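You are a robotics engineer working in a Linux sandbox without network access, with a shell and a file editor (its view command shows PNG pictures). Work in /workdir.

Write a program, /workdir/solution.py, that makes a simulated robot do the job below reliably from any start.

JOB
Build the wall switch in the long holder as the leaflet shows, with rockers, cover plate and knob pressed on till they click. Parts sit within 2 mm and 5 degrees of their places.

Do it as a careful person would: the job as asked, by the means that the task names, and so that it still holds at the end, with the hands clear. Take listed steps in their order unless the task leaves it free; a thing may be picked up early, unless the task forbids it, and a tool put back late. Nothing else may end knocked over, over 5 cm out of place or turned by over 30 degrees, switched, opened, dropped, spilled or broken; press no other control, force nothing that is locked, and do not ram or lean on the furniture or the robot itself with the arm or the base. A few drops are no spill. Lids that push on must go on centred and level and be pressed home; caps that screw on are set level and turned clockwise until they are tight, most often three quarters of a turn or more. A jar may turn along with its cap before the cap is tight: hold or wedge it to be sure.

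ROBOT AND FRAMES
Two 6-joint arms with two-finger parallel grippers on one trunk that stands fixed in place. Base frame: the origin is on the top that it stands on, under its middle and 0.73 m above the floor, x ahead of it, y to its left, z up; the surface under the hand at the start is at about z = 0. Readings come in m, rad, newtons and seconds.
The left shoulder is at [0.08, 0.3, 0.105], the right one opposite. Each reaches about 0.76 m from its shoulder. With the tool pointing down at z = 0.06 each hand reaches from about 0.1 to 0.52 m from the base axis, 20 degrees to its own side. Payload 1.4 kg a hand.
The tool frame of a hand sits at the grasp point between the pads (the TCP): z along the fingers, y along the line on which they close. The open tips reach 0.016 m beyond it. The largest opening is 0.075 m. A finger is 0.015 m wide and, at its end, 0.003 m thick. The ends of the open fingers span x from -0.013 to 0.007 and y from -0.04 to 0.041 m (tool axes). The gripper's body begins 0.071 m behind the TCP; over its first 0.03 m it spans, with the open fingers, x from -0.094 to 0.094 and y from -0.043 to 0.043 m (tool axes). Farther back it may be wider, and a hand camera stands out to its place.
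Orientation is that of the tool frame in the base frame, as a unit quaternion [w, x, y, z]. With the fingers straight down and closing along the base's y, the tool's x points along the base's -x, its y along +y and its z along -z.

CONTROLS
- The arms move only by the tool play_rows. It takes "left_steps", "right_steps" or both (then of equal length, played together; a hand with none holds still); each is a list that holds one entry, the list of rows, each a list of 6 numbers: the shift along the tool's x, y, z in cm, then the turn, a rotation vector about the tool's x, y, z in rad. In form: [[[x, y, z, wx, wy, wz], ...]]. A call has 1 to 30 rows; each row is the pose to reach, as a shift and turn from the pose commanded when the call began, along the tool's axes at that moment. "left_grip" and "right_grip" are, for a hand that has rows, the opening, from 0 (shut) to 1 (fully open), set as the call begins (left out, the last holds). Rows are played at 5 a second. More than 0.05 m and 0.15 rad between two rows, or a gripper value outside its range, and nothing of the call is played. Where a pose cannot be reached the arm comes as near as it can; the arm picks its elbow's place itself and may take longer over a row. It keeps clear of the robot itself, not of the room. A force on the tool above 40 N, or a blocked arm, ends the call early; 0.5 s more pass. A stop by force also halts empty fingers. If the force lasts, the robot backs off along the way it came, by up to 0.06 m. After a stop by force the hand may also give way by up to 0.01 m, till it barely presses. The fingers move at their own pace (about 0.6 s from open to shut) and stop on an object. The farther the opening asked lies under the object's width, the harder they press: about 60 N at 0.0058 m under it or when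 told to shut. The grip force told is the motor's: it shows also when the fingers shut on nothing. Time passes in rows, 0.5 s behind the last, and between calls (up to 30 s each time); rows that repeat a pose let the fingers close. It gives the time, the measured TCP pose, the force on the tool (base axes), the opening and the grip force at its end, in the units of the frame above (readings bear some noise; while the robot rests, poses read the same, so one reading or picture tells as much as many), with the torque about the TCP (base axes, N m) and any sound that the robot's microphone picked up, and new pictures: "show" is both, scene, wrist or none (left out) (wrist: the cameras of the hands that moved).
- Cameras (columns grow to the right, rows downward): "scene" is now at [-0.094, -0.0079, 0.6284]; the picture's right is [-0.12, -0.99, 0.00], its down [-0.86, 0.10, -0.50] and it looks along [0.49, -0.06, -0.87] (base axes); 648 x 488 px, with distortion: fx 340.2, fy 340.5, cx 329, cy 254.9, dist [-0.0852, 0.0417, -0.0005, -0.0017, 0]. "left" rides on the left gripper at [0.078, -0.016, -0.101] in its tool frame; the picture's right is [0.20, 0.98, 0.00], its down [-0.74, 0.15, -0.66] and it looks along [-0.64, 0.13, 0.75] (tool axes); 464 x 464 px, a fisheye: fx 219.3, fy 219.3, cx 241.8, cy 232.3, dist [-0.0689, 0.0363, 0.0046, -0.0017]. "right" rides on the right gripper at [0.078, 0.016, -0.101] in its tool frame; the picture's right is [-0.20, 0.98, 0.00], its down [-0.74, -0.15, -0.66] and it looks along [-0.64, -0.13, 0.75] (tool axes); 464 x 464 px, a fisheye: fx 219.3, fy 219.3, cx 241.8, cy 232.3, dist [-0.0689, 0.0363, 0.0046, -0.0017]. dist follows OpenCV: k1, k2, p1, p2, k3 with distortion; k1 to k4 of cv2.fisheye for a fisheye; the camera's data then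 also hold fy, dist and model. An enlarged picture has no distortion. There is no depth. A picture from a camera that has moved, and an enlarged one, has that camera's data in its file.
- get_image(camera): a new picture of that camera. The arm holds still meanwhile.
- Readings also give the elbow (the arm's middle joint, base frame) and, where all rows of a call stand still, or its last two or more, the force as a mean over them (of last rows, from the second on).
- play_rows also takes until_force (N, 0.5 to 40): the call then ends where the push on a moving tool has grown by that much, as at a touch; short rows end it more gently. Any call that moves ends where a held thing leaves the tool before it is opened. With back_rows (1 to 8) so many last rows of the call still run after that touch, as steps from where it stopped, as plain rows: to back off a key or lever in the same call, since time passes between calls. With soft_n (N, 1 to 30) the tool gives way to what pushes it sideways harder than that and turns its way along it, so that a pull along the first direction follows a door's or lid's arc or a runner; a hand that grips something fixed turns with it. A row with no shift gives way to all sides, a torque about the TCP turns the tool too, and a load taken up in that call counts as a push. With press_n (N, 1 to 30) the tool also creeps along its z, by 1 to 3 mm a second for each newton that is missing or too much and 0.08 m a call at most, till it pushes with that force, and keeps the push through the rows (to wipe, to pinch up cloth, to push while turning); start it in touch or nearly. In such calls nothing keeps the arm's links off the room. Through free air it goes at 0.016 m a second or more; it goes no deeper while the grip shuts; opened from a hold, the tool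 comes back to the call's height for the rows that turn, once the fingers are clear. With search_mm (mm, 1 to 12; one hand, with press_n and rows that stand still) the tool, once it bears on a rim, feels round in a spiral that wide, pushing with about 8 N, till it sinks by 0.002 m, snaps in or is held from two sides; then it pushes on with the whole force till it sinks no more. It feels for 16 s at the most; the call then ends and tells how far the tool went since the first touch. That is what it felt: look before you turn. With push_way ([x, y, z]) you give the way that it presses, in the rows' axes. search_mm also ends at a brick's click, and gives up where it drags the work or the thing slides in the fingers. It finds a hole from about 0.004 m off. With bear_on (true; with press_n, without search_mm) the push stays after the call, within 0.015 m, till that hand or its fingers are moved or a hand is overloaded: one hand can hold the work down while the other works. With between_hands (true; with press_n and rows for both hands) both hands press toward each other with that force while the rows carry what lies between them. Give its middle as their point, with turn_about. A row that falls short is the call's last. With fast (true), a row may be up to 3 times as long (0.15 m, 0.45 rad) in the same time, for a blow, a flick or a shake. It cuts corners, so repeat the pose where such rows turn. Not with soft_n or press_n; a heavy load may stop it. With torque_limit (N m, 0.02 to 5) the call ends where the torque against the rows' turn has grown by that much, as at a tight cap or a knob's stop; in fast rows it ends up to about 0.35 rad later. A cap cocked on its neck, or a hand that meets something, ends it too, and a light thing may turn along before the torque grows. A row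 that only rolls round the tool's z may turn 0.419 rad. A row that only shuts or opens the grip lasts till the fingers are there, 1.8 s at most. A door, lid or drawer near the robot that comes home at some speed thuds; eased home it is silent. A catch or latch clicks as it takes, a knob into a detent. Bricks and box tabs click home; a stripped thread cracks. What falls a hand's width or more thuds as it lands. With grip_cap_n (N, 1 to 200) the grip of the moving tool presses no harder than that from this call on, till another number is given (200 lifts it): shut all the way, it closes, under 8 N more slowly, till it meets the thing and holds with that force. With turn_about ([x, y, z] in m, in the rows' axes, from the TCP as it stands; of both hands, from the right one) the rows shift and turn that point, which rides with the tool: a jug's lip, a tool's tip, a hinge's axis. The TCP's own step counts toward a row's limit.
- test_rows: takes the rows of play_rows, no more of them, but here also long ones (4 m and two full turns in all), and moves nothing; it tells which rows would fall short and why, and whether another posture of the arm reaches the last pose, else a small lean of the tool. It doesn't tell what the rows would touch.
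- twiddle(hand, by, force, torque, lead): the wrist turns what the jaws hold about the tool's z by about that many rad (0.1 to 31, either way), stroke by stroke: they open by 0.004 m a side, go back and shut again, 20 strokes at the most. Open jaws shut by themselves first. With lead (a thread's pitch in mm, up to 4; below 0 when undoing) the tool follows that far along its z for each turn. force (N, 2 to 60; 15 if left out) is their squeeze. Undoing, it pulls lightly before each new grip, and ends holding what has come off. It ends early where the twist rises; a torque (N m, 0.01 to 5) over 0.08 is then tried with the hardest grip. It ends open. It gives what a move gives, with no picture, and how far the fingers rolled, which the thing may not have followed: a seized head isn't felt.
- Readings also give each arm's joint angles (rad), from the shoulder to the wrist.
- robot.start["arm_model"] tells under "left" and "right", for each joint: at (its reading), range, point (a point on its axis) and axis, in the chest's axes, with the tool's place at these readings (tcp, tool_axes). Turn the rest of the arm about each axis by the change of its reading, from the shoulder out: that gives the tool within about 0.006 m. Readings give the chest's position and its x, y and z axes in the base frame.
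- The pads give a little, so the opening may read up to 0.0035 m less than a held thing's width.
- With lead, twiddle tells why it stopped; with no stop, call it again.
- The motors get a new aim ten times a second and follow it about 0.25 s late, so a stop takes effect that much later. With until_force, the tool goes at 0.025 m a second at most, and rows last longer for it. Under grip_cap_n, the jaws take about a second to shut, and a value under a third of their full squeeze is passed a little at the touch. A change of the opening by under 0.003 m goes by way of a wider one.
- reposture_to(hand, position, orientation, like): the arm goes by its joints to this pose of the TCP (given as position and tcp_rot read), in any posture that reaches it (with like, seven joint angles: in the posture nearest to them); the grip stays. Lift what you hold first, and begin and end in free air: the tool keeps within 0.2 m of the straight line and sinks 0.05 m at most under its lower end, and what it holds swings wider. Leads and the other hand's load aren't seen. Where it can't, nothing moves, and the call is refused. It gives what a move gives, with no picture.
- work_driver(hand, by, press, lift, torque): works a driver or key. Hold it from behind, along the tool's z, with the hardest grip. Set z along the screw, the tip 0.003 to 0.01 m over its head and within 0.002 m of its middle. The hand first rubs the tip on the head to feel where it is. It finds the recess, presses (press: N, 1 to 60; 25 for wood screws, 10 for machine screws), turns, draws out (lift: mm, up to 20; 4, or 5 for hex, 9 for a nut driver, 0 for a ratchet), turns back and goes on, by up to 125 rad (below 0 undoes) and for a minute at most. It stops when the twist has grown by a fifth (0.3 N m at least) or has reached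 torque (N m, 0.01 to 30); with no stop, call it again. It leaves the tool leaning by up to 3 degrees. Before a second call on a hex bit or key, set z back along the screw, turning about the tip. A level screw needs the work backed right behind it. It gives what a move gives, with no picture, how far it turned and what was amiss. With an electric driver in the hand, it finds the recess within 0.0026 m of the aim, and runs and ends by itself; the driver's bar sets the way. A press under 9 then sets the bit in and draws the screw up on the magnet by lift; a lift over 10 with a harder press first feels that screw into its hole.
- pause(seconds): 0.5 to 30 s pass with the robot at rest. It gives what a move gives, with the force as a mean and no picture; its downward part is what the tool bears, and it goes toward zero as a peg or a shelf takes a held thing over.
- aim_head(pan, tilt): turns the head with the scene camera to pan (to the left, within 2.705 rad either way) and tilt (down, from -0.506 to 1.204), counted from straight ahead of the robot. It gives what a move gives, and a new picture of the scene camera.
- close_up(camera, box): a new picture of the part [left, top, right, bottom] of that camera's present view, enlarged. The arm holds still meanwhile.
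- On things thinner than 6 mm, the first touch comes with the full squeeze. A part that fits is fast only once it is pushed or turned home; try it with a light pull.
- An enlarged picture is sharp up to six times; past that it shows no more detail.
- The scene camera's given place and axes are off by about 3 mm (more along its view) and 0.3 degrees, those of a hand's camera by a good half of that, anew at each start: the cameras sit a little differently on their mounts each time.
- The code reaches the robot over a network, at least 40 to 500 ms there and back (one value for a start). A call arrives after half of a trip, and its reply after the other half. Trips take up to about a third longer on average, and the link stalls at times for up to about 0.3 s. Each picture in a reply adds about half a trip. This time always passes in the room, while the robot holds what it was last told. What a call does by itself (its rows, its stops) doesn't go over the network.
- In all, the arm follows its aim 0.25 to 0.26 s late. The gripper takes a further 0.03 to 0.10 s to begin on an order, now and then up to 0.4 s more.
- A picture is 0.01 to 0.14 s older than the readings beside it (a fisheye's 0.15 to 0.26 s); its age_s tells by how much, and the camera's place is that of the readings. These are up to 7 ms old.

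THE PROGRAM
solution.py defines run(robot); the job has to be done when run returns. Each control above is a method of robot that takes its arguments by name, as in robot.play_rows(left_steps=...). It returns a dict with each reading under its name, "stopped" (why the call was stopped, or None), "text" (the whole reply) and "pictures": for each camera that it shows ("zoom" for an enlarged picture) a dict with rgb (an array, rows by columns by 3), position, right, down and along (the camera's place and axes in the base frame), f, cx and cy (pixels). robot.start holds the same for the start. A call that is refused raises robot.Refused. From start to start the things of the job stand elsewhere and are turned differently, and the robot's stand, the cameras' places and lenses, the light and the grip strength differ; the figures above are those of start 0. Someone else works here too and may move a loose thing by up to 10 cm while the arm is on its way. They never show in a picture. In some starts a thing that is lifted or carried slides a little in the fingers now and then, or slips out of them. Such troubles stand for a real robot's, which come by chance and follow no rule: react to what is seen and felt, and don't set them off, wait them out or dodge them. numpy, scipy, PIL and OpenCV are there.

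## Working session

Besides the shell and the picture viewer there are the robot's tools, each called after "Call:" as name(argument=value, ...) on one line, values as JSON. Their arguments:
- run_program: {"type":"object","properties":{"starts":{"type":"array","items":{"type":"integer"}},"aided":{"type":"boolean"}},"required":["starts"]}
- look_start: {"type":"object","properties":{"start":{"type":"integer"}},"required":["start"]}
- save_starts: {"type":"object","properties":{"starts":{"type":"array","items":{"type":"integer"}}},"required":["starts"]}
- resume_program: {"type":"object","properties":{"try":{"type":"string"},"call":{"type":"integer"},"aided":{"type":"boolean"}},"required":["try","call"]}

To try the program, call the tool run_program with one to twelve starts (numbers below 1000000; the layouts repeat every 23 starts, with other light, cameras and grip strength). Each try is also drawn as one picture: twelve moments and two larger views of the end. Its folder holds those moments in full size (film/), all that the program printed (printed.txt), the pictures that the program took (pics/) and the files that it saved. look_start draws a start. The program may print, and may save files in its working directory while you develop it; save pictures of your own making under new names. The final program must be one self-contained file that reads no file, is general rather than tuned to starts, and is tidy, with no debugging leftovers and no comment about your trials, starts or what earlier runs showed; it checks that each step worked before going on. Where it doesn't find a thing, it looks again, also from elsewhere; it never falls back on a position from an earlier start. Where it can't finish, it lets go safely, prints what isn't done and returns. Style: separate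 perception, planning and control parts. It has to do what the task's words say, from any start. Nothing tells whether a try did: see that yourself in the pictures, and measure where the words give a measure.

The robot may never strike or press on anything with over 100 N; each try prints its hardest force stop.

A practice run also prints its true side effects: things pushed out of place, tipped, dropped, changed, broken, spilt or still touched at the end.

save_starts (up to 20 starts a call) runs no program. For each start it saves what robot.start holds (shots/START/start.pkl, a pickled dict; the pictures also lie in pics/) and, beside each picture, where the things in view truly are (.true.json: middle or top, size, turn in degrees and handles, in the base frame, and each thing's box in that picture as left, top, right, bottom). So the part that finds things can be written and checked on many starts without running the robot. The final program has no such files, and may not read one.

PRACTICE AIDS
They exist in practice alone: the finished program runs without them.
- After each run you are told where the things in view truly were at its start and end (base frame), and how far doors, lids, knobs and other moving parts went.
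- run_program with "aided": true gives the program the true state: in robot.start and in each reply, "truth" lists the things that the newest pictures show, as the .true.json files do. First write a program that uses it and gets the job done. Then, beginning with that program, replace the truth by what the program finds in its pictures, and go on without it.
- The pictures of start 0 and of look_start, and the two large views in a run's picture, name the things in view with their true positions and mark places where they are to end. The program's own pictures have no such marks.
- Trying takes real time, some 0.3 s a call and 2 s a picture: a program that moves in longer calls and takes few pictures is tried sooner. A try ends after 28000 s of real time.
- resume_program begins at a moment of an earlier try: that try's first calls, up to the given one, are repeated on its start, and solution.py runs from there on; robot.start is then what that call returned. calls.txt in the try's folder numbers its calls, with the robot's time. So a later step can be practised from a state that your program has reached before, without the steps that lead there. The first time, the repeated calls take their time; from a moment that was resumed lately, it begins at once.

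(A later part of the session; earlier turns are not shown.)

```bash
cd /workdir && ls && ls src dev snap && wc -l src/*.py
```

```text
dev
pics
runs
shots
snap
solution.py
src
start0
dev:
__pycache__
base.py
build.py
calib.py
calib2.py
calibf.py
cl.sh
colours.py
data.py
e.py
ed.py
exp1.py
fitbody.py
hooks.py
layouts.pkl
lg.sh
lib.py
m.png
m2.png
mont.py
ov.py
ov2.py
p_drop.py
p_pole.py
p_probe.py
p_self.py
p_stance.py
p_tip.py
pa.sh
plan_all.py
pole2.py
rp.py
sd.py
show.py
sim.py
sim.sh
spy.py
st.py
stats.py
t1.py
t10.py
t11.py
t12.py
t2.py
t20.pkl
t20.py
t21.py
t22.py
t23.py
t24.py
t25.py
t26.pkl
t26.py
t27.py
t28.py
t29.py
t3.py
t30.py
t31.py
t4.py
t40.py
t41.py
t42.py
t43.py
t43_1.pkl
t43_2.pkl
t44.py
t45.py
t46.py
t47.py
t48.py
t49.py
t5.py
t50.py
t51.py
t52.py
t53.py
t54.py
t6.py
t7.py
t8.py
t9.py
tum.py

snap:
s1
s2
s3
s4
s5
s6
s7
s8

src:
00_head.py
10_geometry.py
20_shape.py
25_kit.py
27_hand.py
30_view.py
40_detect.py
42_tumbled.py
45_estimate.py
50_kinematics.py
55_steps.py
57_plan.py
60_arm.py
65_scout.py
70_fitter.py
    28 src/00_head.py
   131 src/10_geometry.py
   118 src/20_shape.py
   179 src/25_kit.py
    66 src/27_hand.py
   230 src/30_view.py
   115 src/40_detect.py
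   127 src/42_tumbled.py
    67 src/45_estimate.py
    81 src/50_kinematics.py
   123 src/55_steps.py
   328 src/57_plan.py
   237 src/60_arm.py
   102 src/65_scout.py
   390 src/70_fitter.py
  2322 total
```

```bash
cd /workdir && cat src/00_head.py src/10_geometry.py src/25_kit.py src/27_hand.py
```

```text
"""Builds the wall switch in its holder, in the order that the leaflet shows.

The file has five parts: geometry, the kit's shapes, perception, planning and control.
Every part is located by fitting its edges to camera pictures.  The arms' own readings
are a few degrees off, so each hand is steered by what its camera sees.
Lengths are in metres unless a name or a docstring says millimetres; angles are in radians.
"""
import functools
import itertools
import re
from contextlib import contextmanager, suppress
from dataclasses import astuple, dataclass, field, replace

import cv2
import numpy as np
from scipy import fft
from scipy.spatial import ConvexHull, KDTree
from scipy.spatial.distance import cdist
from scipy.spatial.transform import Rotation

MM = 0.001
DEG = np.pi / 180
UP = np.array([0.0, 0.0, 1.0])
HANDS = ("left", "right")


class Setback(Exception):
    """A step did not work out and may be tried again."""
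# ======================================================================================
# Geometry
# ======================================================================================

def rigid(turn=(0, 0, 0), shift=(0, 0, 0)):
    """A 4 x 4 pose from a rotation (vector or matrix) and a position."""
    turn = np.asarray(turn, float)
    pose = np.eye(4)
    pose[:3, :3] = turn if turn.ndim == 2 else cv2.Rodrigues(turn)[0]
    pose[:3, 3] = shift
    return pose


def flat(x=0.0, y=0.0, z=0.0, yaw=0.0):
    """A level pose."""
    return rigid((0, 0, yaw), (x, y, z))


def inverse(pose):
    return rigid(pose[:3, :3].T, -pose[:3, :3].T @ pose[:3, 3])


def carry(pose, points):
    """Points given in a pose's axes, in the axes that the pose is given in."""
    return np.asarray(points, float) @ pose[:3, :3].T + pose[:3, 3]


def turn_of(pose):
    return Rotation.from_matrix(pose[:3, :3]).as_rotvec()


def offset_of(pose):
    """Shift and rotation vector of a pose, as six numbers."""
    return np.concatenate([pose[:3, 3], turn_of(pose)])


def nudged(pose, offset):
    """A pose moved by six numbers along and about its own axes."""
    return pose @ rigid(offset[3:], offset[:3])


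def raised(pose, height):
    return flat(z=height) @ pose


def raised_to(pose, level):
    return raised(pose, max(0.0, level - pose[2, 3]))


def yaw_of(pose):
    return np.arctan2(pose[1, 0], pose[0, 0])


def tilt_of(pose):
    return np.arccos(np.clip(pose[2, 2], -1, 1))


def apart(first, second):
    """Level distance between two poses."""
    return np.linalg.norm(first[:2, 3] - second[:2, 3])


def wrapped(angle, period=2 * np.pi):
    return (angle + period / 2) % period - period / 2


def unit(vectors):
    vectors = np.asarray(vectors, float)
    return vectors / (np.linalg.norm(vectors, axis=-1, keepdims=True) + 1e-12)


def swung(start, end):
    """The least turn that takes one direction to another, as a pose."""
    axis = np.cross(start, end)
    return rigid(unit(axis) * np.arctan2(np.linalg.norm(axis), np.dot(start, end)))


def steps_between(first, last, length, angle):
    """Evenly spaced poses after the first up to the last, no farther apart than given."""
    turn = turn_of(inverse(first) @ last)
    shift = last[:3, 3] - first[:3, 3]
    count = max(1, int(np.ceil(max(np.linalg.norm(shift) / length, np.linalg.norm(turn) / angle))))
    return [rigid(first[:3, :3] @ rigid(turn * k / count)[:3, :3], first[:3, 3] + shift * k / count)
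            for k in range(1, count + 1)]


def box_corners(low, high):
    return np.array(list(itertools.product(*zip(low, high))), float)


class Solid:
    """A convex body, kept as its corners and its bounding planes."""

    def __init__(self, corners, planes=None):
        self.corners = np.asarray(corners, float)
        if planes is None:
            planes = np.unique(ConvexHull(self.corners).equations.round(7), axis=0)
        self.planes = planes

    def moved(self, pose):
        return Solid(carry(pose, self.corners), self.planes @ inverse(pose))

    def grown(self, margin):
        return Solid(self.corners, self.planes - (0, 0, 0, margin))

    def hides(self, eye, points, margin=0.0):
        """Which of the points the body, grown by a margin, hides from the eye."""
        at_eye = self.planes[:, :3] @ eye + self.planes[:, 3] - margin
        rate = (points - eye) @ self.planes[:, :3].T
        crossing = -at_eye / np.where(np.abs(rate) < 1e-12, 1e-12, rate)
        enter = np.where(rate <= -1e-12, crossing, 0.0).max(axis=1)
        leave = np.where(rate > -1e-12, crossing, 1.0).min(axis=1)
        return np.maximum(enter, 0.0) < np.minimum(leave, 1.0)


def balls_of(points, radius):
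    """Points with a radius as a fourth column."""
    return np.insert(np.asarray(points, float).reshape(-1, 3), 3, radius, axis=1)


class Obstacles:
    """Several solids, measured against in one go."""

    def __init__(self, solids):
        self.planes = np.concatenate([solid.planes for solid in solids])
        self.starts = np.cumsum([0] + [len(solid.planes) for solid in solids[:-1]])

    def clearance(self, balls):
        """A lower bound of the least gap between the balls and the solids."""
        gaps = np.maximum.reduceat(self.planes[:, :3] @ balls[:, :3].T + self.planes[:, 3:], self.starts)
        return (gaps.min(axis=0) - balls[:, 3]).min()
BAY_PITCH = 25.0


def holder_shape():
    size, top = (174.9, 95.1), 15.7
    shape = Shape(2.5).block(size, top, 5.6, 0.2).fill(size, 0, top - 5)
    shape.pocket((127.3, 54.9), top, 11)
    for sx, sy in itertools.product((-1, 1), repeat=2):
        shape.circle(6.8, top + 0.5, (sx * 79.6, sy * 40.6), weight=0.5)
    front = (0, -1, 0)
    label = [(x, -47.6, z) for x, z in ((-40.1, 3.2), (40.1, 3.2), (40.1, 11.9), (-40.1, 11.9))]
    for start, end in zip(label, label[1:] + label[:1]):
        shape.line(start, end, front, front, weight=0.5)
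    return shape


def frame_shape():
    shape = Shape(2.0).block((126, 54), 12, 3.3, 0.2).fill((126, 54), 0, 12)
    for bay in range(4):
        shape.pocket((22.75, 40.75), 12, 3, ((bay - 1.5) * BAY_PITCH, 0), floor_weight=0.15)
    for side in (-1, 1):
        shape.circle(4.2, 12, (side * 56, 0))
    return shape


def body_shape():
    shape = Shape(1.0).block((22, 40), 19, 1.5, 0.4).fill((22, 40), 0, 19)
    return shape.pocket((13.8, 28.8), 19, 14, bevel=0.45)


def dimmer_shape():
    housing = Shape(1.0).block((22, 40), 19, 1.5, 0.4).fill((22, 40), 0, 19)
    shaft = Shape(1.0).posts((5.9, 5.9), 19, 27.5, 2.95).circle(5.9, 28.8, slopes=(0, 90), radius=1.4, weight=0.5)
    return Group([(housing, np.eye(4)), (shaft.fill((6, 6), 19, 29), np.eye(4))])


def slider_shape():
    shape = Shape(0.8).block((12.9, 28), 10.4, 0.8, 0.25).fill((13, 28), 0, 10.6)
    shape.outline((6.9, 26.1), 10.5)
    for side in (-1, 1):
        shape.circle(4.9, 11, (0, side * 8.45), weight=0.5)
    return shape


def rocker_shape():
    size, half_x, half_y, crest, dip = (23.2, 40), 11.3, 19.75, 12.45, 9.25
    shape = Shape(1.0).posts(size, 0, 8, 1.0).fill(size, 0, 12)
    shape.outline(size, 0, trim=1, face=-1, wall=1, radius=0.4, weight=0.5)
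    shape.outline((14.5, 29.65), 0, trim=1, face=-1, weight=0.5)
    shape.line((-half_x, 0, dip), (half_x, 0, dip), weight=0.6)
    for sy in (-1, 1):
        slope = (0, sy * (dip - crest), half_y)
        shape.line((-half_x, sy * half_y, crest), (half_x, sy * half_y, crest), slope, (0, sy, 0), radius=0.2)
        for sx in (-1, 1):
            shape.line((sx * half_x, 0, dip), (sx * half_x, sy * half_y, crest), slope, (sx, 0, 0), radius=0.2)
    return shape


def cover_shape():
    shape = Shape(2.0).block((140, 60), 7.5, 5.3, 0.6)
    for side in (-1, 1):
        shape.fill((140, 9), 0, 8, (0, side * 25.5)).fill((20, 42), 0, 8, (side * 60, 0))
    return shape.pocket((100.1, 41.9), 7.5, 0.3, bevel=0.4)


def knob_shape():
    shape = Shape(0.8).posts((21.1, 21.1), 0, 11, 10.55).fill((20, 20), 0, 15).circle(15.0, 15.3)
    shape.circle(21.0, 12.3, slopes=(61, 90), radius=1.0).circle(17.7, 15.3, slopes=(0, 61), radius=1.0)
    return shape.circle(20.7, 0, slopes=(180, 90), radius=0.3, weight=0.7).circle(6.5, 0, slopes=(180, 180), weight=0.5)


def leaflet_shape():
    """The leaning board with its grid of steps; the origin is the middle of its lower edge."""
    lean = rigid((60 * DEG, 0, 0), (0, 0, 3))
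    face = lean[:3, 2]
    shape = Shape(8.0)
    upright = [((x, 0), (x, 302)) for x in (-210, 210)] + [((x, 9), (x, 271)) for x in (-201, -67, 67, 201)]
    level = [((-210, y), (210, y)) for y in (0, 302)] + [((-201, y), (201, y)) for y in (95.5, 183, 271)]
    for start, end in upright + level:
        shape.line(carry(lean, (*start, 0)), carry(lean, (*end, 0)), face, face)
    profile = ((-3, 0), (-3, 6), (148, 266), (156, 266), (190, 0))
    shape.solids.append(Solid(np.array([(x, y, z) for x in (-210, 210) for y, z in profile]) * MM))
    return shape


@dataclass(frozen=True)
class Tint:
    """The ranges of a colour: the logarithms of red over green and of red over blue, and green itself."""
    red: tuple = (-0.15, 0.22)
    warmth: tuple = (-0.3, 0.5)
    green: tuple = (0, 300)

    def fits(self, colour):
        red, green, blue = colour
        values = np.log(red / green), np.log(red / blue), green
        return all(low <= value <= high for value, (low, high) in zip(values, astuple(self)))


@dataclass(frozen=True, eq=False, repr=False)
class Kind:
    """A kind of part.  Its origin is the middle of its underside and it is fitted gripped across its y."""
    name: str
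    shape: Shape
    size_mm: tuple
    face_mm: float          # height of the top face
    patch_mm: tuple         # (x from, x to, y from, y to): where, mirrored, the top shows its colour
    tint: Tint
    tips_mm: float = 0.0    # how high above its underside the fingertips end
    entry_mm: float = 0.0   # how far above its seat it first meets what guides it
    clicks: bool = False
    round: bool = False
    righted: object = None          # of a part that lies tipped: its kind after a quarter turn back about y
    righted_axes: object = None     # the pose of that kind's axes in this one's

    @property
    def upright(self):
        return self.righted.upright if self.righted else self

    @property
    def upright_axes(self):
        return self.righted_axes @ self.righted.upright_axes if self.righted else np.eye(4)

    @property
    def size(self):
        return np.array(self.size_mm) * MM

    @property
    def radius(self):
        return np.hypot(*self.size[:2]) / 2

    @property
    def large(self):
        return self.radius > 50 * MM

    @property
    def corners(self):
        return box_corners(self.size * (-0.5, -0.5, 0), self.size * (0.5, 0.5, 1))

    def solids(self, pose):
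        return [solid.moved(pose) for solid in self.shape.solids]


def tipped(kind, yaw=0.0):
    """The kind that a part is when it is turned by a yaw and then falls over by a quarter turn about y."""
    turn = rigid((0, np.pi / 2, 0)) @ flat(yaw=yaw)
    corners = carry(turn, kind.corners)
    middle = carry(turn, kind.shape.solids[0].corners.mean(axis=0))
    axes = flat(*-middle[:2], -corners[:, 2].min()) @ turn
    return replace(kind, shape=Group([(kind.shape, axes)]), size_mm=np.ptp(corners, axis=0) / MM,
                   tips_mm=max(2.5, (middle[2] - corners[:, 2].min()) / MM - 4),
                   round=kind.upright.round and not kind.round, righted=kind, righted_axes=axes)


@functools.cache
def stances(kind):
    """The ways in which a part may come to lie: upright, on its side, upside down, on its end."""
    side = tipped(kind)
    return [kind] if kind.large else [kind, side, tipped(side)] + ([] if kind.round else [tipped(kind, np.pi / 2)])


GREY, WHITE, DARK = Tint(), Tint(warmth=(-0.18, 0.5), green=(85, 300)), Tint((-0.25, 0.35), (-0.5, 0.7), (0, 150))
BLUE, RED = Tint((-1.5, 0.08), (-3, -0.05)), Tint((0.25, 3), (0.1, 3))
OCHRE, BRASS = Tint((-0.06, 0.45), (-0.01, 1.4), (55, 300)), Tint((-0.08, 0.7), (-0.05, 3))
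# For the colour of a part's top: the colour of the part as a whole, from any side.
BULK_TINTS = {GREY: Tint((-0.25, 0.3), (-0.4, 0.55)), WHITE: Tint((-0.2, 0.25), (-0.3, 0.5), (65, 300)), DARK: DARK,
              BLUE: Tint((-1.5, -0.08), (-3, -0.3)), RED: Tint((0.2, 3), (0.1, 3)),
              OCHRE: Tint((-0.08, 0.3), (0.17, 0.9)), BRASS: Tint((-0.28, 0.7), (-0.25, 3))}

HOLDER = Kind("holder", holder_shape(), (175, 95, 16), 15.7, (0, 70, 32, 44), GREY)
FRAME = Kind("switch frame", frame_shape(), (126, 54, 12), 12, (0, 58, 22, 25.5), GREY, 6, 5)
BODY = Kind("switch body", body_shape(), (22, 40, 19), 19, (0, 9, 16, 18.5), BLUE, 11, 9)
DIMMER = Kind("dimmer module", dimmer_shape(), (22, 40, 29), 19, (0, 9, 10, 18), OCHRE, 11, 9)
SLIDER = Kind("contact slider", slider_shape(), (13, 28, 11), 10.4, (0, 2, 0, 4.5), BRASS, 5.5, 5)
RED_ROCKER = Kind("red rocker", rocker_shape(), (23.2, 40, 12.4), 11, (0, 9, 3, 17), RED, 3, 6, True)
WHITE_ROCKER = Kind("white rocker", RED_ROCKER.shape, (23.2, 40, 12.4), 11, (0, 9, 3, 17), WHITE, 3, 6, True)
COVER = Kind("cover plate", cover_shape(), (140, 60, 8), 7.5, (53, 66, 0, 26), WHITE, 1.5, 19.5, True)
KNOB = Kind("dimmer knob", knob_shape(), (21, 20.5, 15.3), 13, (6.2, 6.8, 6.2, 6.8), DARK, 4, 9, True, True)
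LOOK_ALIKES = (DIMMER, WHITE_ROCKER)    # in warm light their colours differ little
LEAFLET = leaflet_shape()
TIP = 16 * MM
WIDEST = 75 * MM
FINGER_FRONT = 7.3
# Along a finger, in millimetres of the tool's axes: z, x of its slanted back, its thickness.
FINGER_PROFILE = ((16, -5, 2.6), (0, -20, 6.5), (-25, -40, 15), (-43, -60, 24), (-56, -94, 30), (-72, -94, 30))


def finger_sections(opening, side):
    """The four corners of each cross-section of one finger, in the tool's axes."""
    return np.array([[(x, side * (opening / MM / 2 + out), z) for x in (FINGER_FRONT, back) for out in (0, thick)]
                     for z, back, thick in FINGER_PROFILE]) * MM


FINGER_SOLIDS = {side: [Solid(finger_sections(0, side)[rows].reshape(-1, 3)) for rows in ([0, 1], [1, 2, 3], [3, 4, 5])]
                 for side in (-1, 1)}
PALM = Solid(box_corners((-94, -55, -110), (10, 55, -66)) * MM)


def hand_solids(opening):
    return [PALM] + [solid.moved(flat(y=side * opening / 2))
                     for side, solids in FINGER_SOLIDS.items() for solid in solids]


def between_pads(kind, hold):
    """A part's pose in the tool's axes as the pads leave it: in the middle between them, and square to them."""
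    axes = hold[:3, :3].T
    across = unit(hold[1, :2] @ axes[:2]) if kind.round else max([*axes, *-axes], key=lambda axis: axis[1])
    turn = rigid(np.cross(across, (0, 1, 0)))[:3, :3] @ hold[:3, :3]
    return rigid(turn, hold[:3, 3] * (1, 0, 1))


def finger_skin():
    """Points spread over the outside and the edges of a shut finger on the tool's +y side."""
    sections = finger_sections(0, 1)
    levels = np.vstack([np.linspace(low, high, count, endpoint=False)
                        for low, high, count in zip(sections, sections[1:], (4, 4, 5, 3, 1))])
    outside = np.linspace(levels[:, 1], levels[:, 3], 4).reshape(-1, 3)
    return np.vstack([outside, levels[:, 0], levels[:, 2]])


FINGER_SKIN = finger_skin()
PALM_SKIN = np.array(list(itertools.product(np.linspace(-94, 10, 5), np.linspace(-50, 50, 5), (-66, -88, -110)))) * MM
WRIST_BALLS = balls_of([(-0.044, 0, z) for z in (-0.11, -0.145, -0.18)], 0.038)


def hand_balls(opening, camera, load=()):
    """The hand, its camera and the points of a load as balls in the tool's axes."""
    finger = FINGER_SKIN + (0, opening / 2, 0)
    points = np.vstack([finger, finger * (1, -1, 1), PALM_SKIN, np.reshape(load, (-1, 3))])
    return np.vstack([balls_of(points, 0), WRIST_BALLS, balls_of(camera + (0, 0, -0.014), 0.027)])


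def fingers_shape(opening):
    """The fingers' outline as the hand's own camera sees it, in the tool's axes."""
    shape = Shape(0.6)
    front, end = (1, 0, 0), (0, 0, 1)
    for side in (-1, 1):
        def at(x, out, z):
            return x, side * (opening / MM / 2 + out), z
        inner = (0, -side, 0)
        shape.line(at(FINGER_FRONT, 0.5, 16), at(FINGER_FRONT, 2.0, 16), front, end, radius=1.5, weight=4)
        shape.line(at(FINGER_FRONT, 3.13, 14), at(FINGER_FRONT, 5.59, 0), front, (0, side, 0))
        shape.line(at(FINGER_FRONT, 6.46, -8), at(FINGER_FRONT, 11.66, -22), front, (0, side, 0.3), weight=0.5)
        shape.line(at(5, 0.23, 16), at(-3, 0.24, 16), end, inner)
        shape.line(at(-8, 0.24, 13), at(-26, 0.77, -7), (-1, 0, 1), inner, weight=0.5)
    return shape
```

```bash
cd /workdir && cat src/50_kinematics.py src/55_steps.py src/57_plan.py
```

```text
# ======================================================================================
# Planning
# ======================================================================================

def downward(x, y, z, heading):
    """A tool pose with the fingers straight down and the camera's side toward a heading."""
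    return flat(x, y, z, heading) @ rigid((np.pi, 0, 0))


class Linkage:
    """An arm's kinematics: a turning foot, three pitch joints, a wrist swing and a roll."""

    JOINTS = [0, 1, 3, 4, 5, 6]
    MOTOR_OFFSET = 0.068    # the middle of the swing joint's motor stands out so far from the wrist

    def __init__(self, model, chest):
        self.rest = np.array(model["at"])[self.JOINTS]
        self.limits = np.array(model["range"])[self.JOINTS]
        self.points = carry(chest, np.array(model["point"])[self.JOINTS])
        self.axes = unit(np.array(model["axis"])[self.JOINTS]) @ chest[:3, :3].T
        axes = Rotation.from_matrix(np.array(model["tool_axes"])).as_matrix()
        tools = [chest @ rigid(turn, model["tcp"]) for turn in (axes, axes.T)]
        self.tool = max(tools, key=lambda tool: abs(tool[:3, 2] @ self.axes[5]))
        self.foot, shoulder, elbow, knuckle = self.points[:4]
        wrist = self.points[5] + self.axes[5] * ((self.points[4] - self.points[5]) @ self.axes[5])
        self.wrist_in_tool = carry(inverse(self.tool), wrist)
        self.points[4] = wrist + self.MOTOR_OFFSET * unit(self.points[4] - wrist)
        self.shoulder = np.array([np.linalg.norm((shoulder - self.foot)[:2]), shoulder[2]])
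        self.lengths = np.linalg.norm(np.diff([shoulder, elbow, knuckle, wrist], axis=0), axis=1)
        self.side = np.sign(self.axes[0, 2])
        self.zero = np.zeros(6)
        self.zero = self.rest - self.angles_for(self.tool)

    def forward(self, angles):
        """The tool's pose, and a point on and the direction of each joint's axis."""
        motion, points, axes = np.eye(4), [], []
        for point, axis, change in zip(self.points, self.axes, angles - self.rest):
            points.append(carry(motion, point))
            axes.append(motion[:3, :3] @ axis)
            turn = rigid(axis * change)[:3, :3]
            motion = motion @ rigid(turn, point - turn @ point)
        return motion @ self.tool, np.array(points), np.array(axes)

    def rates(self, angles):
        """How the tool moves, along and about its own axes, with each joint."""
        tool, points, axes = self.forward(angles)
        return np.vstack([(np.cross(axes, tool[:3, 3] - points) @ tool[:3, :3]).T, (axes @ tool[:3, :3]).T])

    def angles_for(self, tool):
        """The elbow-up joint angles for a tool pose, or None where the arm is too short."""
        wrist = carry(tool, self.wrist_in_tool)
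        out = wrist - self.foot
        bearing = np.arctan2(out[1], out[0])
        x_axis, _, z_axis = (flat(yaw=-bearing) @ tool)[:3, :3].T
        pitch = np.pi + np.arctan2(-z_axis[0], -z_axis[2])
        swing_axis = np.array([np.cos(pitch), 0, -np.sin(pitch)])
        roll = np.arctan2(np.linalg.det([swing_axis, x_axis, z_axis]), swing_axis @ x_axis)
        upper, fore, neck = self.lengths
        span = (np.hypot(*out[:2]), wrist[2]) - self.shoulder - neck * np.array([np.sin(pitch), np.cos(pitch)])
        cosine = (span @ span - upper ** 2 - fore ** 2) / (2 * upper * fore)
        if abs(cosine) > 1:
            return None
        bend = np.arccos(cosine)
        lean = np.arctan2(*span) - np.arctan2(fore * np.sin(bend), upper + fore * cosine)
        return self.zero + (self.side * bearing, lean, bend, pitch - lean - bend,
                            -self.side * np.arcsin(z_axis[1]), self.side * roll)

    def slack(self, tool):
        """How far the tightest joint stays from its end, or the elbow from straight; negative if beyond."""
        angles = self.angles_for(tool)
        if angles is None:
            return -1.0
        return min((angles - self.limits[:, 0]).min(), (self.limits[:, 1] - angles).min(),
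                   0.5 * (angles[2] - self.zero[2] - 0.2))

    def eased(self, tool):
        """A tool pose, leant in or out as little as keeps the joints off their ends."""
        axis = np.cross(UP, unit((tool[:3, 3] - self.foot) * (1, 1, 0)))
        leant = (rigid(rigid(axis * lean * DEG)[:3, :3] @ tool[:3, :3], tool[:3, 3])
                 for lean in sorted(range(-45, 46), key=abs))
        return next((pose for pose in leant if self.slack(pose) > 0.005), tool)
@dataclass(eq=False)
class Seat:
    """One step of the leaflet: a kind of part, and its place on the part that takes it."""
    kind: Kind
    base: object                # the seat of the part that takes it
    x_mm: float
    z_mm: float
    pose: np.ndarray = None     # where the part sits, once it is in

    @property
    def place(self):
        return self.base.pose @ flat(self.x_mm * MM, 0, self.z_mm * MM)

    @property
    def stack(self):
        """The seats from the holder up to this one."""
        return (self.base.stack if self.base else []) + [self]


def is_home(miss):
    """Whether a part that is six numbers off its place counts as sitting in it."""
    return np.abs(miss[:3]).max() < 1.6 * MM and np.abs(miss[3:]).max() < 4 * DEG


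def leaflet_steps(holder_pose):
    """The holder and then the thirteen parts in the leaflet's order; x runs right as seen from the label."""
    holder = Seat(HOLDER, None, 0, 0, holder_pose)
    frame = Seat(FRAME, holder, 0, 11)
    modules = [Seat(kind, frame, (bay - 1.5) * BAY_PITCH, 3) for bay, kind in enumerate((BODY, BODY, BODY, DIMMER))]
    sliders = [Seat(SLIDER, body, 0, 14) for body in modules[:3]]
    rockers = [Seat(kind, slider, 0, 5) for kind, slider in zip((RED_ROCKER, WHITE_ROCKER, WHITE_ROCKER), sliders)]
    return [holder, frame, *modules, *sliders, *rockers, Seat(COVER, frame, 0, 12), Seat(KNOB, modules[3], 0, 20)]


class Bench:
    """What is known to stand on the bench.  Its constants are in the holder's axes."""

    WORK_AREA = np.array([(-0.46, -0.34), (0.45, 0.28)])
    KEEP_OUT = {"wall": ((-2, 0.42, -1), (2, 1, 2)), "sill": ((-0.16, 0.36, 0.18), (2, 1, 0.34)),
                "shelf": ((-2, -2, -1), (-0.64, 1, 2)), "other kit": ((0.53, -0.2, 0), (2, 1, 0.11)),
                "other leaflet": ((0.5, 0.19, 0), (2, 1, 0.28))}

    def __init__(self, holder, leaflet):
        self.holder, self.leaflet = holder, leaflet
        self.seats = leaflet_steps(holder)
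        self.loose = []
        self.unseen = []    # the sightings that a hand came for and did not find
        self.patience = 2   # how often that may happen at one spot
        self.furniture = [Solid(box_corners(*box)).moved(holder) for box in self.KEEP_OUT.values()]
        self.board = LEAFLET.solids[0].moved(leaflet)

    @property
    def filled(self):
        return [seat for seat in self.seats if seat.pose is not None]

    @property
    def empty(self):
        return [seat for seat in self.seats if seat.pose is None]

    @property
    def things(self):
        return self.loose + self.filled

    @property
    def assembly(self):
        """The solids of the holder and of the parts in it."""
        return [solid for seat in self.filled for solid in seat.kind.solids(seat.pose)]

    @property
    def needed(self):
        return list(dict.fromkeys(seat.kind for seat in self.empty))

    @property
    def missing(self):
        return [kind for kind in self.needed if self.spare(kind) < 0]

    def spare(self, kind):
        """How many more parts of a kind have been found than are still to be fitted."""
        return sum(part.kind.upright is kind for part in self.loose) - sum(seat.kind is kind for seat in self.empty)

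    def stock(self, kind):
        """The loose parts of a kind to choose from: one that lies on the work, else the clearest sightings."""
        parts = sorted((part for part in self.loose if part.kind.upright is kind), key=lambda part: -part.support)
        return [part for part in parts if part.perched] or parts[:[s.kind for s in self.empty].count(kind)]

    def covers(self, point, margin=0.0):
        """Whether a point lies in the work area, grown by a margin."""
        spot = carry(inverse(self.holder), (*point[:2], 0))[:2]
        return (spot > self.WORK_AREA[0] - margin).all() and (spot < self.WORK_AREA[1] + margin).all()

    def refutes(self, part):
        """Whether the hands have looked for this sighting in vain too often to believe in it."""
        return sum(old.kind is part.kind and same_spot(old, part) for old in self.unseen) >= self.patience

    def note(self, sightings):
        """Takes in parts that were seen.  Where a part suits two kinds nearly as well, the kit's numbers decide."""
        taken = Obstacles([self.board, *HOLDER.solids(self.holder)])
        fresh = [part for part in sightings if self.covers(part.pose[:3, 3]) and not self.refutes(part)
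                 and taken.clearance(balls_of([part.pose[:3, 3] + 5 * MM * UP], 0)) > 0]
        for old, new in itertools.product(self.unseen + self.loose, fresh):
            if old.kind is new.kind and same_spot(old, new):
                new.failed_grasps = old.failed_grasps
        self.loose = distinct(fresh + [old for old in self.loose
                                       if not any(new.kind is old.kind.upright and overlap(old, new) for new in fresh)])
        swaps = [(old.support - new.support, old, new) for old in self.loose for new in fresh if same_spot(old, new)]
        for loss, old, new in sorted(swaps, key=lambda swap: swap[0]):
            if loss < 0.15 and old in self.loose and self.spare(new.kind) < 0 < self.spare(old.kind.upright):
                self.loose[self.loose.index(old)] = new

    @contextmanager
    def lacking(self, part):
        """The bench as if a loose part had been taken away."""
        self.loose.remove(part)
        try:
            yield
        finally:
            self.loose.append(part)

    def solids(self, without=()):
        """Everything that an arm has to keep clear of, but for the given parts and seats."""
        things = [thing for thing in self.things if thing not in without]
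        return [*self.furniture, self.board.grown(6 * MM),
                *(solid for thing in things for solid in thing.kind.solids(thing.pose))]
def grasp_of(kind, turn, lean=0.0, cant=0.0, along=0.0):
    """The tool's pose in a part's axes: turned, leaning toward the camera's side, canted aside, shifted along it."""
    tips = kind.tips_mm * MM + 5 * MM * abs(np.sin(lean))
    tilt = rigid((cant, 0, 0)) @ rigid((0, -lean, 0))
    return flat(yaw=turn) @ downward(along, 0, tips, 0) @ tilt @ rigid(shift=(1.5 * MM, 0, -TIP))


def grasps_of(kind, turns, tilts, shares=(0,)):
    """Grasps, shifted by shares of the part's length, with their costs: upright ones in the middle cost least."""
    grasps = []
    for turn, (lean, cant), share in itertools.product(np.arange(12) * 30 * DEG if kind.round else turns, tilts, shares):
        length = kind.size[:2] @ np.abs([np.cos(turn), np.sin(turn)])
        cost = abs(lean) / (20 * DEG) + (lean / (18 * DEG)) ** 2 + abs(cant) / (5 * DEG) + 7 * abs(share)
        if share == 0 or length > 35 * MM:
            grasps.append((grasp_of(kind, turn, lean, cant, share * length), cost))
    return grasps


def lean_of(grasp):
    return np.arctan2(-grasp[2, 0], -grasp[2, 2])


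def width_of(kind, grasp):
    return kind.size[np.argmax(np.abs(grasp[:3, 1]))]


def limb(start, end, radius):
    """A solid round a stretch."""
    rays = unit([ray for ray in itertools.product((-1, 0, 1), repeat=3) if np.count_nonzero(ray) == 2])
    return Solid(np.vstack([start + 1.25 * radius * rays, end + 1.25 * radius * rays]))


@dataclass
class Leg:
    """One arm's errand: a part, how it is gripped, and its turn in its seat or else its spot on the bench."""
    arm: object
    part: Sighting
    grasp: np.ndarray
    opening: float
    cost: float
    turn: np.ndarray = None
    spot: np.ndarray = None


class Planner:
    """Chooses arms, grasps and routes."""

    TRAVEL_TIPS = 85 * MM
    MARGINS = np.array([(20, 20, 15), (12, 12, 9), (5, 5, 9), (2, 2, 2)]) * MM
    DETOURS = list(itertools.product((0, 0.35, 0.7), (0.38, 0.32, 0.27, 0.24, 0.21, 0.18), (0, 0.15)))
    FITTING_TILTS = np.array([(lean, 0) for lean in (0, 8, 16, 22)]) * DEG
    RELAY_TILTS = np.array(list(itertools.product((0, 12, -12, 22, -22, 32, -32, 42),
                                                  (0, 7, -7, 13, -13, 20, -20)))) * DEG
    RELAY_COST = 3.5
    LEANS = (-35 * DEG, 45 * DEG)    # beyond these the fingers' backs or the camera would meet the bench
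    POLE = [limb(np.array([0.005, 0, -0.04]), np.array([0.005, 0, -0.02]), 0.06),
            limb(np.array([0.005, 0, 0]), np.array([-0.17, 0, 0.6]), 0.03),
            Solid(box_corners((-0.036, -0.036, 0), (0.036, 0.036, 0.115)))]
    FLOOR = Solid(box_corners((-2, -2, -1), (2, 2, -6 * MM)))

    def __init__(self, bench, arms):
        self.bench, self.arms = bench, arms
        feet = [arm.linkage.foot * (1, 1, 0) for arm in arms]
        self.stand = [*self.POLE, *(Solid(foot + box_corners((-0.037, -0.104, -0.01), (0.037, 0.104, 0.071)))
                                    for foot in feet)]
        self.body = Obstacles(self.stand)
        self.rest_poses, self.resting = {}, {}
        for arm in arms:
            self.rest_poses[arm] = self.rest_pose(arm)
            self.resting[arm] = arm.limbs(arm.linkage.angles_for(self.rest_poses[arm]), 0.05)

    def obstacles(self, arm, without=(), also=()):
        others = [solid for other, solids in self.resting.items() if other is not arm for solid in solids]
        return Obstacles([*self.bench.solids(without), *others, *also])

    def gaps(self, arm, tool, opening, obstacles, load=()):
        """How far a hand with its load and forearm stays from its own upper arm, the stand and the obstacles."""
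        angles = arm.linkage.angles_for(tool)
        if angles is None:
            return -np.ones(3)
        foot, shoulder, elbow, knuckle, motor = arm.linkage.forward(angles)[1][:5]
        hand = hand_balls(opening, arm.mount[:3, 3], load)
        hand[:, :3] = carry(tool, hand[:, :3])
        balls = np.vstack([hand, balls_of(motor, 0.045), balls_of(np.linspace(elbow, knuckle, 5), 0.05)])
        upper_arm = np.vstack([np.linspace(foot * (1, 1, 0), shoulder, 4), np.linspace(shoulder, elbow, 8)])
        own = (cdist(hand[:, :3], upper_arm).min(axis=1) - hand[:, 3]).min() - 0.046
        return np.array([own, self.body.clearance(balls), obstacles.clearance(balls)])

    def strain(self, arm, tool, rise, opening, obstacles):
        """The cost of working at a tool pose and up to a rise above it; infinite where the arm cannot."""
        if arm.linkage.slack(tool) < -0.1:
            return np.inf
        read = arm.error.as_read(tool)
        slack = min(arm.linkage.slack(read), arm.linkage.slack(raised(read, rise)))
        if slack < 0.05 or (gaps := self.gaps(arm, tool, opening, obstacles)).min() < -1 * MM:
            return np.inf
        body = min(*gaps[:2], *self.gaps(arm, read, opening, obstacles)[:2],
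                   *self.gaps(arm, self.aloft(arm, tool), opening, obstacles))
        if body < 1 * MM:
            return np.inf
        cramp = max(0.0, 1 - gaps[2] / (5 * MM), 1 - body / (18 * MM), 2 - body / (5 * MM))
        return 15 * max(0.0, 0.18 - slack) + 4 * cramp

    def pickups(self, arm, part, grasps, count):
        """The few easiest legs that an arm can begin with one of these (grasp, cost), the easiest first."""
        obstacles = self.obstacles(arm, [part], [self.FLOOR])
        legs = []
        for grasp, cost in sorted(grasps, key=lambda pair: pair[1]):
            if sum(leg.cost <= cost for leg in legs) >= count:
                break
            cost += 4 * sum(side == arm.side and np.allclose(grasp, tried, atol=likeness)
                            for side, tried in part.failed_grasps for likeness in (0.01, 0.25))
            options = []
            for gap, extra in ((8 * MM, 0.0), (4.5 * MM, 1.0)):
                opening = min(WIDEST, width_of(part.kind, grasp) + 2 * gap)
                tips = carry(grasp, [(0, side * opening / 2, TIP) for side in (-1, 1)])
                scrapes = tips[:, 2].min() < 0.9 * MM or carry(part.pose, tips)[:, 2].min() < 0
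                strain = np.inf if scrapes else self.strain(arm, part.pose @ grasp, 40 * MM, opening, obstacles)
                options.append(Leg(arm, part, grasp, opening, cost + extra + strain))
            legs.append(min(options, key=cost_of))
        return sorted((leg for leg in legs if leg.cost < np.inf), key=cost_of)[:count]

    def seat_strain(self, leg, seat, grasp):
        """The cost of working at a seat with a grasp given in the seat's axes."""
        obstacles = self.obstacles(leg.arm, [leg.part, *self.bench.filled])
        return self.strain(leg.arm, seat.place @ grasp, (seat.kind.entry_mm + 32) * MM, leg.opening, obstacles)

    def fitting(self, arm, part, seat):
        """The easiest leg that takes a part straight to its seat, or None."""
        legs, grasps = [], grasps_of(part.kind, (0, np.pi), self.FITTING_TILTS)
        for leg, heading in itertools.product(self.pickups(arm, part, grasps, len(grasps)), (0, np.pi)):
            turn = flat(yaw=heading - yaw_of(leg.grasp))
            legs.append(replace(leg, turn=turn, cost=leg.cost + self.seat_strain(leg, seat, turn @ leg.grasp)))
        return min((leg for leg in legs if leg.cost < np.inf), key=cost_of, default=None)

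    def righting(self, arm, part):
        """The easiest leg that takes a tipped part with the hand leaning so that it can turn it back, or None."""
        grasps = []
        for turn, lean in itertools.product((0, np.pi), np.linspace(*self.LEANS, 9)):
            grasp = grasp_of(part.kind, turn, lean)
            needed = lean_of(inverse(part.kind.righted_axes) @ grasp)
            short = abs(needed - np.clip(needed, *self.LEANS))
            grasps += [(grasp, short / (12 * DEG))] if short < 30 * DEG else []
        return next(iter(self.pickups(arm, part, grasps, 1)), None)

    def onward(self, part, seat):
        """For each arm that has one, the leg that fits an upright part or turns a tipped one."""
        legs = [self.righting(arm, part) if part.kind.righted else self.fitting(arm, part, seat) for arm in self.arms]
        return [leg for leg in legs if leg]

    def free_spots(self, part, near):
        """Level poses with room for a part and the fingers, those nearest to a point first."""
        obstacles = self.obstacles(None, [part], self.stand)
        half = part.kind.size[:2] / 2
        footprint = [(x, y, 2 * MM) for x in np.linspace(-half[0], half[0], 9 if part.kind.large else 3)
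                     for y in np.linspace(-half[1], half[1], 4)]
        spots = [spot for spot in itertools.product(np.arange(0.06, 0.55, 0.02), np.arange(-0.44, 0.45, 0.02))
                 if self.bench.covers(spot, -30 * MM - part.kind.radius)]
        spots.sort(key=lambda spot: np.linalg.norm(spot - near[:2]))
        for room in (22 * MM, 12 * MM):
            for spot, yaw in itertools.product(spots, np.arange(12) * 30 * DEG):
                pose = flat(*spot, 0, yaw)
                if obstacles.clearance(balls_of(carry(pose, footprint), 0)) > room:
                    yield pose

    def setting_down(self, leg, spot):
        """A leg completed by setting its part down on a spot."""
        obstacles = self.obstacles(leg.arm, [leg.part], [self.FLOOR])
        strain = self.strain(leg.arm, spot @ leg.grasp, 40 * MM, leg.opening, obstacles)
        return replace(leg, spot=spot, cost=leg.cost + strain)

    def handy(self, arm):
        """A point that an arm reaches with ease."""
        return 0.55 * self.bench.holder[:3, 3] + 0.45 * arm.linkage.foot

    def parking_for(self, arm):
        """Where an arm can put down the part that it holds: level if the hand can lean so far, else on one edge."""
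        part = Sighting(arm.held, arm.tool @ arm.hold, 1.0)
        spots = list(itertools.islice(self.free_spots(part, self.handy(arm)), 800))
        lean, tips = lean_of(inverse(arm.hold)), flat(z=TIP)
        for share in (1, 0.85, 0.5, 0):
            short = lean - share * np.clip(lean, *self.LEANS)
            grasp = inverse(arm.hold) @ tips @ rigid((0, short, 0)) @ inverse(tips)
            leg = Leg(arm, part, grasp, min(WIDEST, arm.opening + 12 * MM), 0.0)
            leg = min((self.setting_down(replace(leg, cost=rank / 400), spot) for rank, spot in enumerate(spots)),
                      key=cost_of)
            if leg.cost < np.inf:
                place = leg.spot @ grasp @ arm.hold
                return raised(place, -carry(place, part.kind.corners)[:, 2].min())
        raise Setback(f"there is no room to put the {part.kind.name} down")

    def any_pickups(self, part):
        """The easiest legs that begin by taking a part with any grasp at all."""
        turns = np.arange(0, 360, 180 if part.kind.large else 90) * DEG
        grasps = grasps_of(part.kind, turns, self.RELAY_TILTS, (0, -0.3, 0.3))
        return [leg for arm in self.arms for leg in self.pickups(arm, part, grasps, 5)]

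    def relay(self, part, seat):
        """The easiest leg that moves a part to a spot from which it can be fitted, or None."""
        pickups = self.any_pickups(part)
        between = np.mean([arm.linkage.foot for arm in self.arms], axis=0) + (0.17, 0, 0)
        legs = []
        for spot in itertools.islice(self.free_spots(part, between), 1200 if pickups else 0):
            with self.bench.lacking(part):
                onward = min(map(cost_of, self.onward(Sighting(part.kind, spot, 1.0), seat)), default=np.inf)
            if onward < self.RELAY_COST:
                leg = min((self.setting_down(leg, spot) for leg in pickups), key=cost_of)
                if leg.cost < np.inf:
                    legs.append(replace(leg, cost=leg.cost + onward + self.RELAY_COST))
            if len(legs) >= 18:
                break
        return min(legs, key=cost_of, default=None)

    def clearing(self, part):
        """A leg that takes the nearest neighbour away from a part that is hemmed in, or None."""
        ball = balls_of(part.middle, part.kind.radius)
        gaps = {other: Obstacles(other.kind.solids(other.pose)).clearance(ball)
                for other in self.bench.loose if other is not part}
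        for other in sorted((other for other in gaps if gaps[other] < 30 * MM), key=gaps.get):
            for leg in sorted(self.any_pickups(other), key=cost_of):
                spots = (spot for spot in self.free_spots(other, self.handy(leg.arm))
                         if apart(spot, part.pose) > part.kind.radius + other.kind.radius + 40 * MM)
                legs = (self.setting_down(leg, spot) for spot in itertools.islice(spots, 800))
                if easy := next((done for done in legs if done.cost < leg.cost + 1), None):
                    return easy
        return None

    def next_leg(self, seat):
        """The leg that best brings a part nearer to a seat, or None."""
        parts = self.bench.stock(seat.kind)
        legs = [leg for part in parts for leg in self.onward(part, seat)]
        if all(leg.cost > self.RELAY_COST for leg in legs):
            legs += [leg for part in parts if (leg := self.relay(part, seat))]
        return min(legs or filter(None, map(self.clearing, parts)), key=cost_of, default=None)

    @staticmethod
    def drawn_in(arm, tool, radius, least=0.0):
        """A tool pose shifted till the wrist is within a radius of the arm's foot, and no nearer than the least."""
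        out = (carry(tool, arm.linkage.wrist_in_tool) - arm.linkage.foot) * (1, 1, 0)
        return rigid(shift=unit(out) * min(max(np.linalg.norm(out), least), radius) - out) @ tool

    def aloft(self, arm, tool):
        """The pose at travelling height over a tool pose, drawn in where the arm is too short."""
        tool = raised(tool, max(0.0, self.TRAVEL_TIPS - carry(tool, (0, 0, TIP))[2]))
        options = [tool, *(self.drawn_in(arm, tool, radius) for radius in np.arange(0.56, 0.36, -0.01))]
        return next((option for option in options if arm.slack(option) > 0.04), arm.linkage.eased(tool))

    @staticmethod
    def sweep(arm, first, last):
        """Tool poses after the first up to the last, with the joints turning evenly and the height held."""
        start, end = arm.linkage.angles_for(first), arm.linkage.angles_for(last)
        if start is None or end is None:
            return [last]
        poses = []
        for share in np.linspace(0, 1, int(np.abs(end - start).max() / 0.13) + 2)[1:-1]:
            tool = arm.linkage.forward(start + share * (end - start))[0]
            poses.append(raised(tool, first[2, 3] + share * (last[2, 3] - first[2, 3]) - tool[2, 3]))
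        return poses + [last]

    def stations(self, arm, ends):
        """Poses by way of which a route may lead: its ends raised, drawn in and swung toward the front."""
        foot = rigid(shift=arm.linkage.foot)
        for (swing, radius, height), end in itertools.product(self.DETOURS, ends):
            x, y, _ = carry(inverse(foot) @ end, arm.linkage.wrist_in_tool)
            inner = self.drawn_in(arm, raised_to(end, height), radius, least=0.25)
            yield arm.linkage.eased(foot @ flat(yaw=-swing * np.arctan2(y, x)) @ inverse(foot) @ inner)

    def route(self, arm, goal, margins):
        """Tool poses that lead up, across and down to a goal with a margin for each gap, or None.

        Where an end has less room than that, the route has to gain room as it leaves that end.
        """
        others = [solid for other in self.arms if other is not arm for solid in other.limbs(other.angles, 0.05)]
        obstacles = self.obstacles(arm, also=others)
        ends = self.aloft(arm, arm.tool), self.aloft(arm, goal)
        end_gaps = [self.gaps(arm, end, WIDEST, obstacles, arm.load) for end in ends]

        def clear(pose):
            near = [gaps - 2 * MM + margins * np.linalg.norm(pose[:3, 3] - end[:3, 3]) / (0.8, 0.16, 0.12)
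                    for end, gaps in zip(ends, end_gaps)]
            return (self.gaps(arm, pose, WIDEST, obstacles, arm.load) > np.min([margins, *near], axis=0)).all()

        def reach(paths, station):
            onward = ((path, self.sweep(arm, path[-1], station)) for path in paths)
            return next((path + poses for path, poses in onward if all(map(clear, poses))), None)

        trees = [[[end]] for end in ends]
        for station in filter(clear, itertools.chain(ends[1:], self.stations(arm, ends))):
            out, back = paths = [reach(tree, station) for tree in trees]
            if out and back:
                return [*out, *back[-2::-1], goal]
            for tree, path in zip(trees, paths):
                tree += [path] if path else []
        return None

    @staticmethod
    def high_pose(arm, bearing, radius, height):
        spot = arm.linkage.foot[:2] + radius * np.array([np.cos(bearing), np.sin(bearing)])
        return downward(*spot, height, bearing + np.pi)

    def attainable(self, arm, tools):
        """Those of these high poses that an arm can get to with room to spare."""
        obstacles = self.obstacles(arm)
        return (tool for tool in tools if arm.slack(tool) > 0.03
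                and self.gaps(arm, tool, WIDEST, obstacles).min() > 14 * MM and self.route(arm, tool, self.MARGINS[1]))

    def lookouts(self, arm, bearings, radius):
        """High poses round an arm's foot; the bearings count in degrees, outward from straight ahead."""
        outward = DEG * np.sign(arm.linkage.foot[1])
        return self.attainable(arm, [self.high_pose(arm, bearing * outward, radius, 0.15) for bearing in bearings])

    def facing(self, arm, point):
        """A high pose from which a hand's camera sees a point on the bench."""
        out = (point - arm.linkage.foot)[:2]
        bearing, radius = np.arctan2(out[1], out[0]), min(np.linalg.norm(out) + 0.03, 0.42)
        tools = [self.high_pose(arm, bearing + aside * DEG, radius - back, 0.11)
                 for aside in (0, -12, 12, -24, 24) for back in (0, 0.03, 0.06, 0.1, 0.15)]
        return next(self.attainable(arm, tools), arm.tool)

    def rest_pose(self, arm):
        """Where an arm waits, out of the other's way and of the scene camera's view."""
        wide = self.lookouts(arm, (80, 60, 100, 40, 20), 0.2)
        tucked = self.lookouts(arm, (80, 60, 40, 20, 10, 0, -10, -20, -30, -45), 0.125)
        return next(itertools.chain(wide, tucked), arm.tool)


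def cost_of(leg):
    return leg.cost
```

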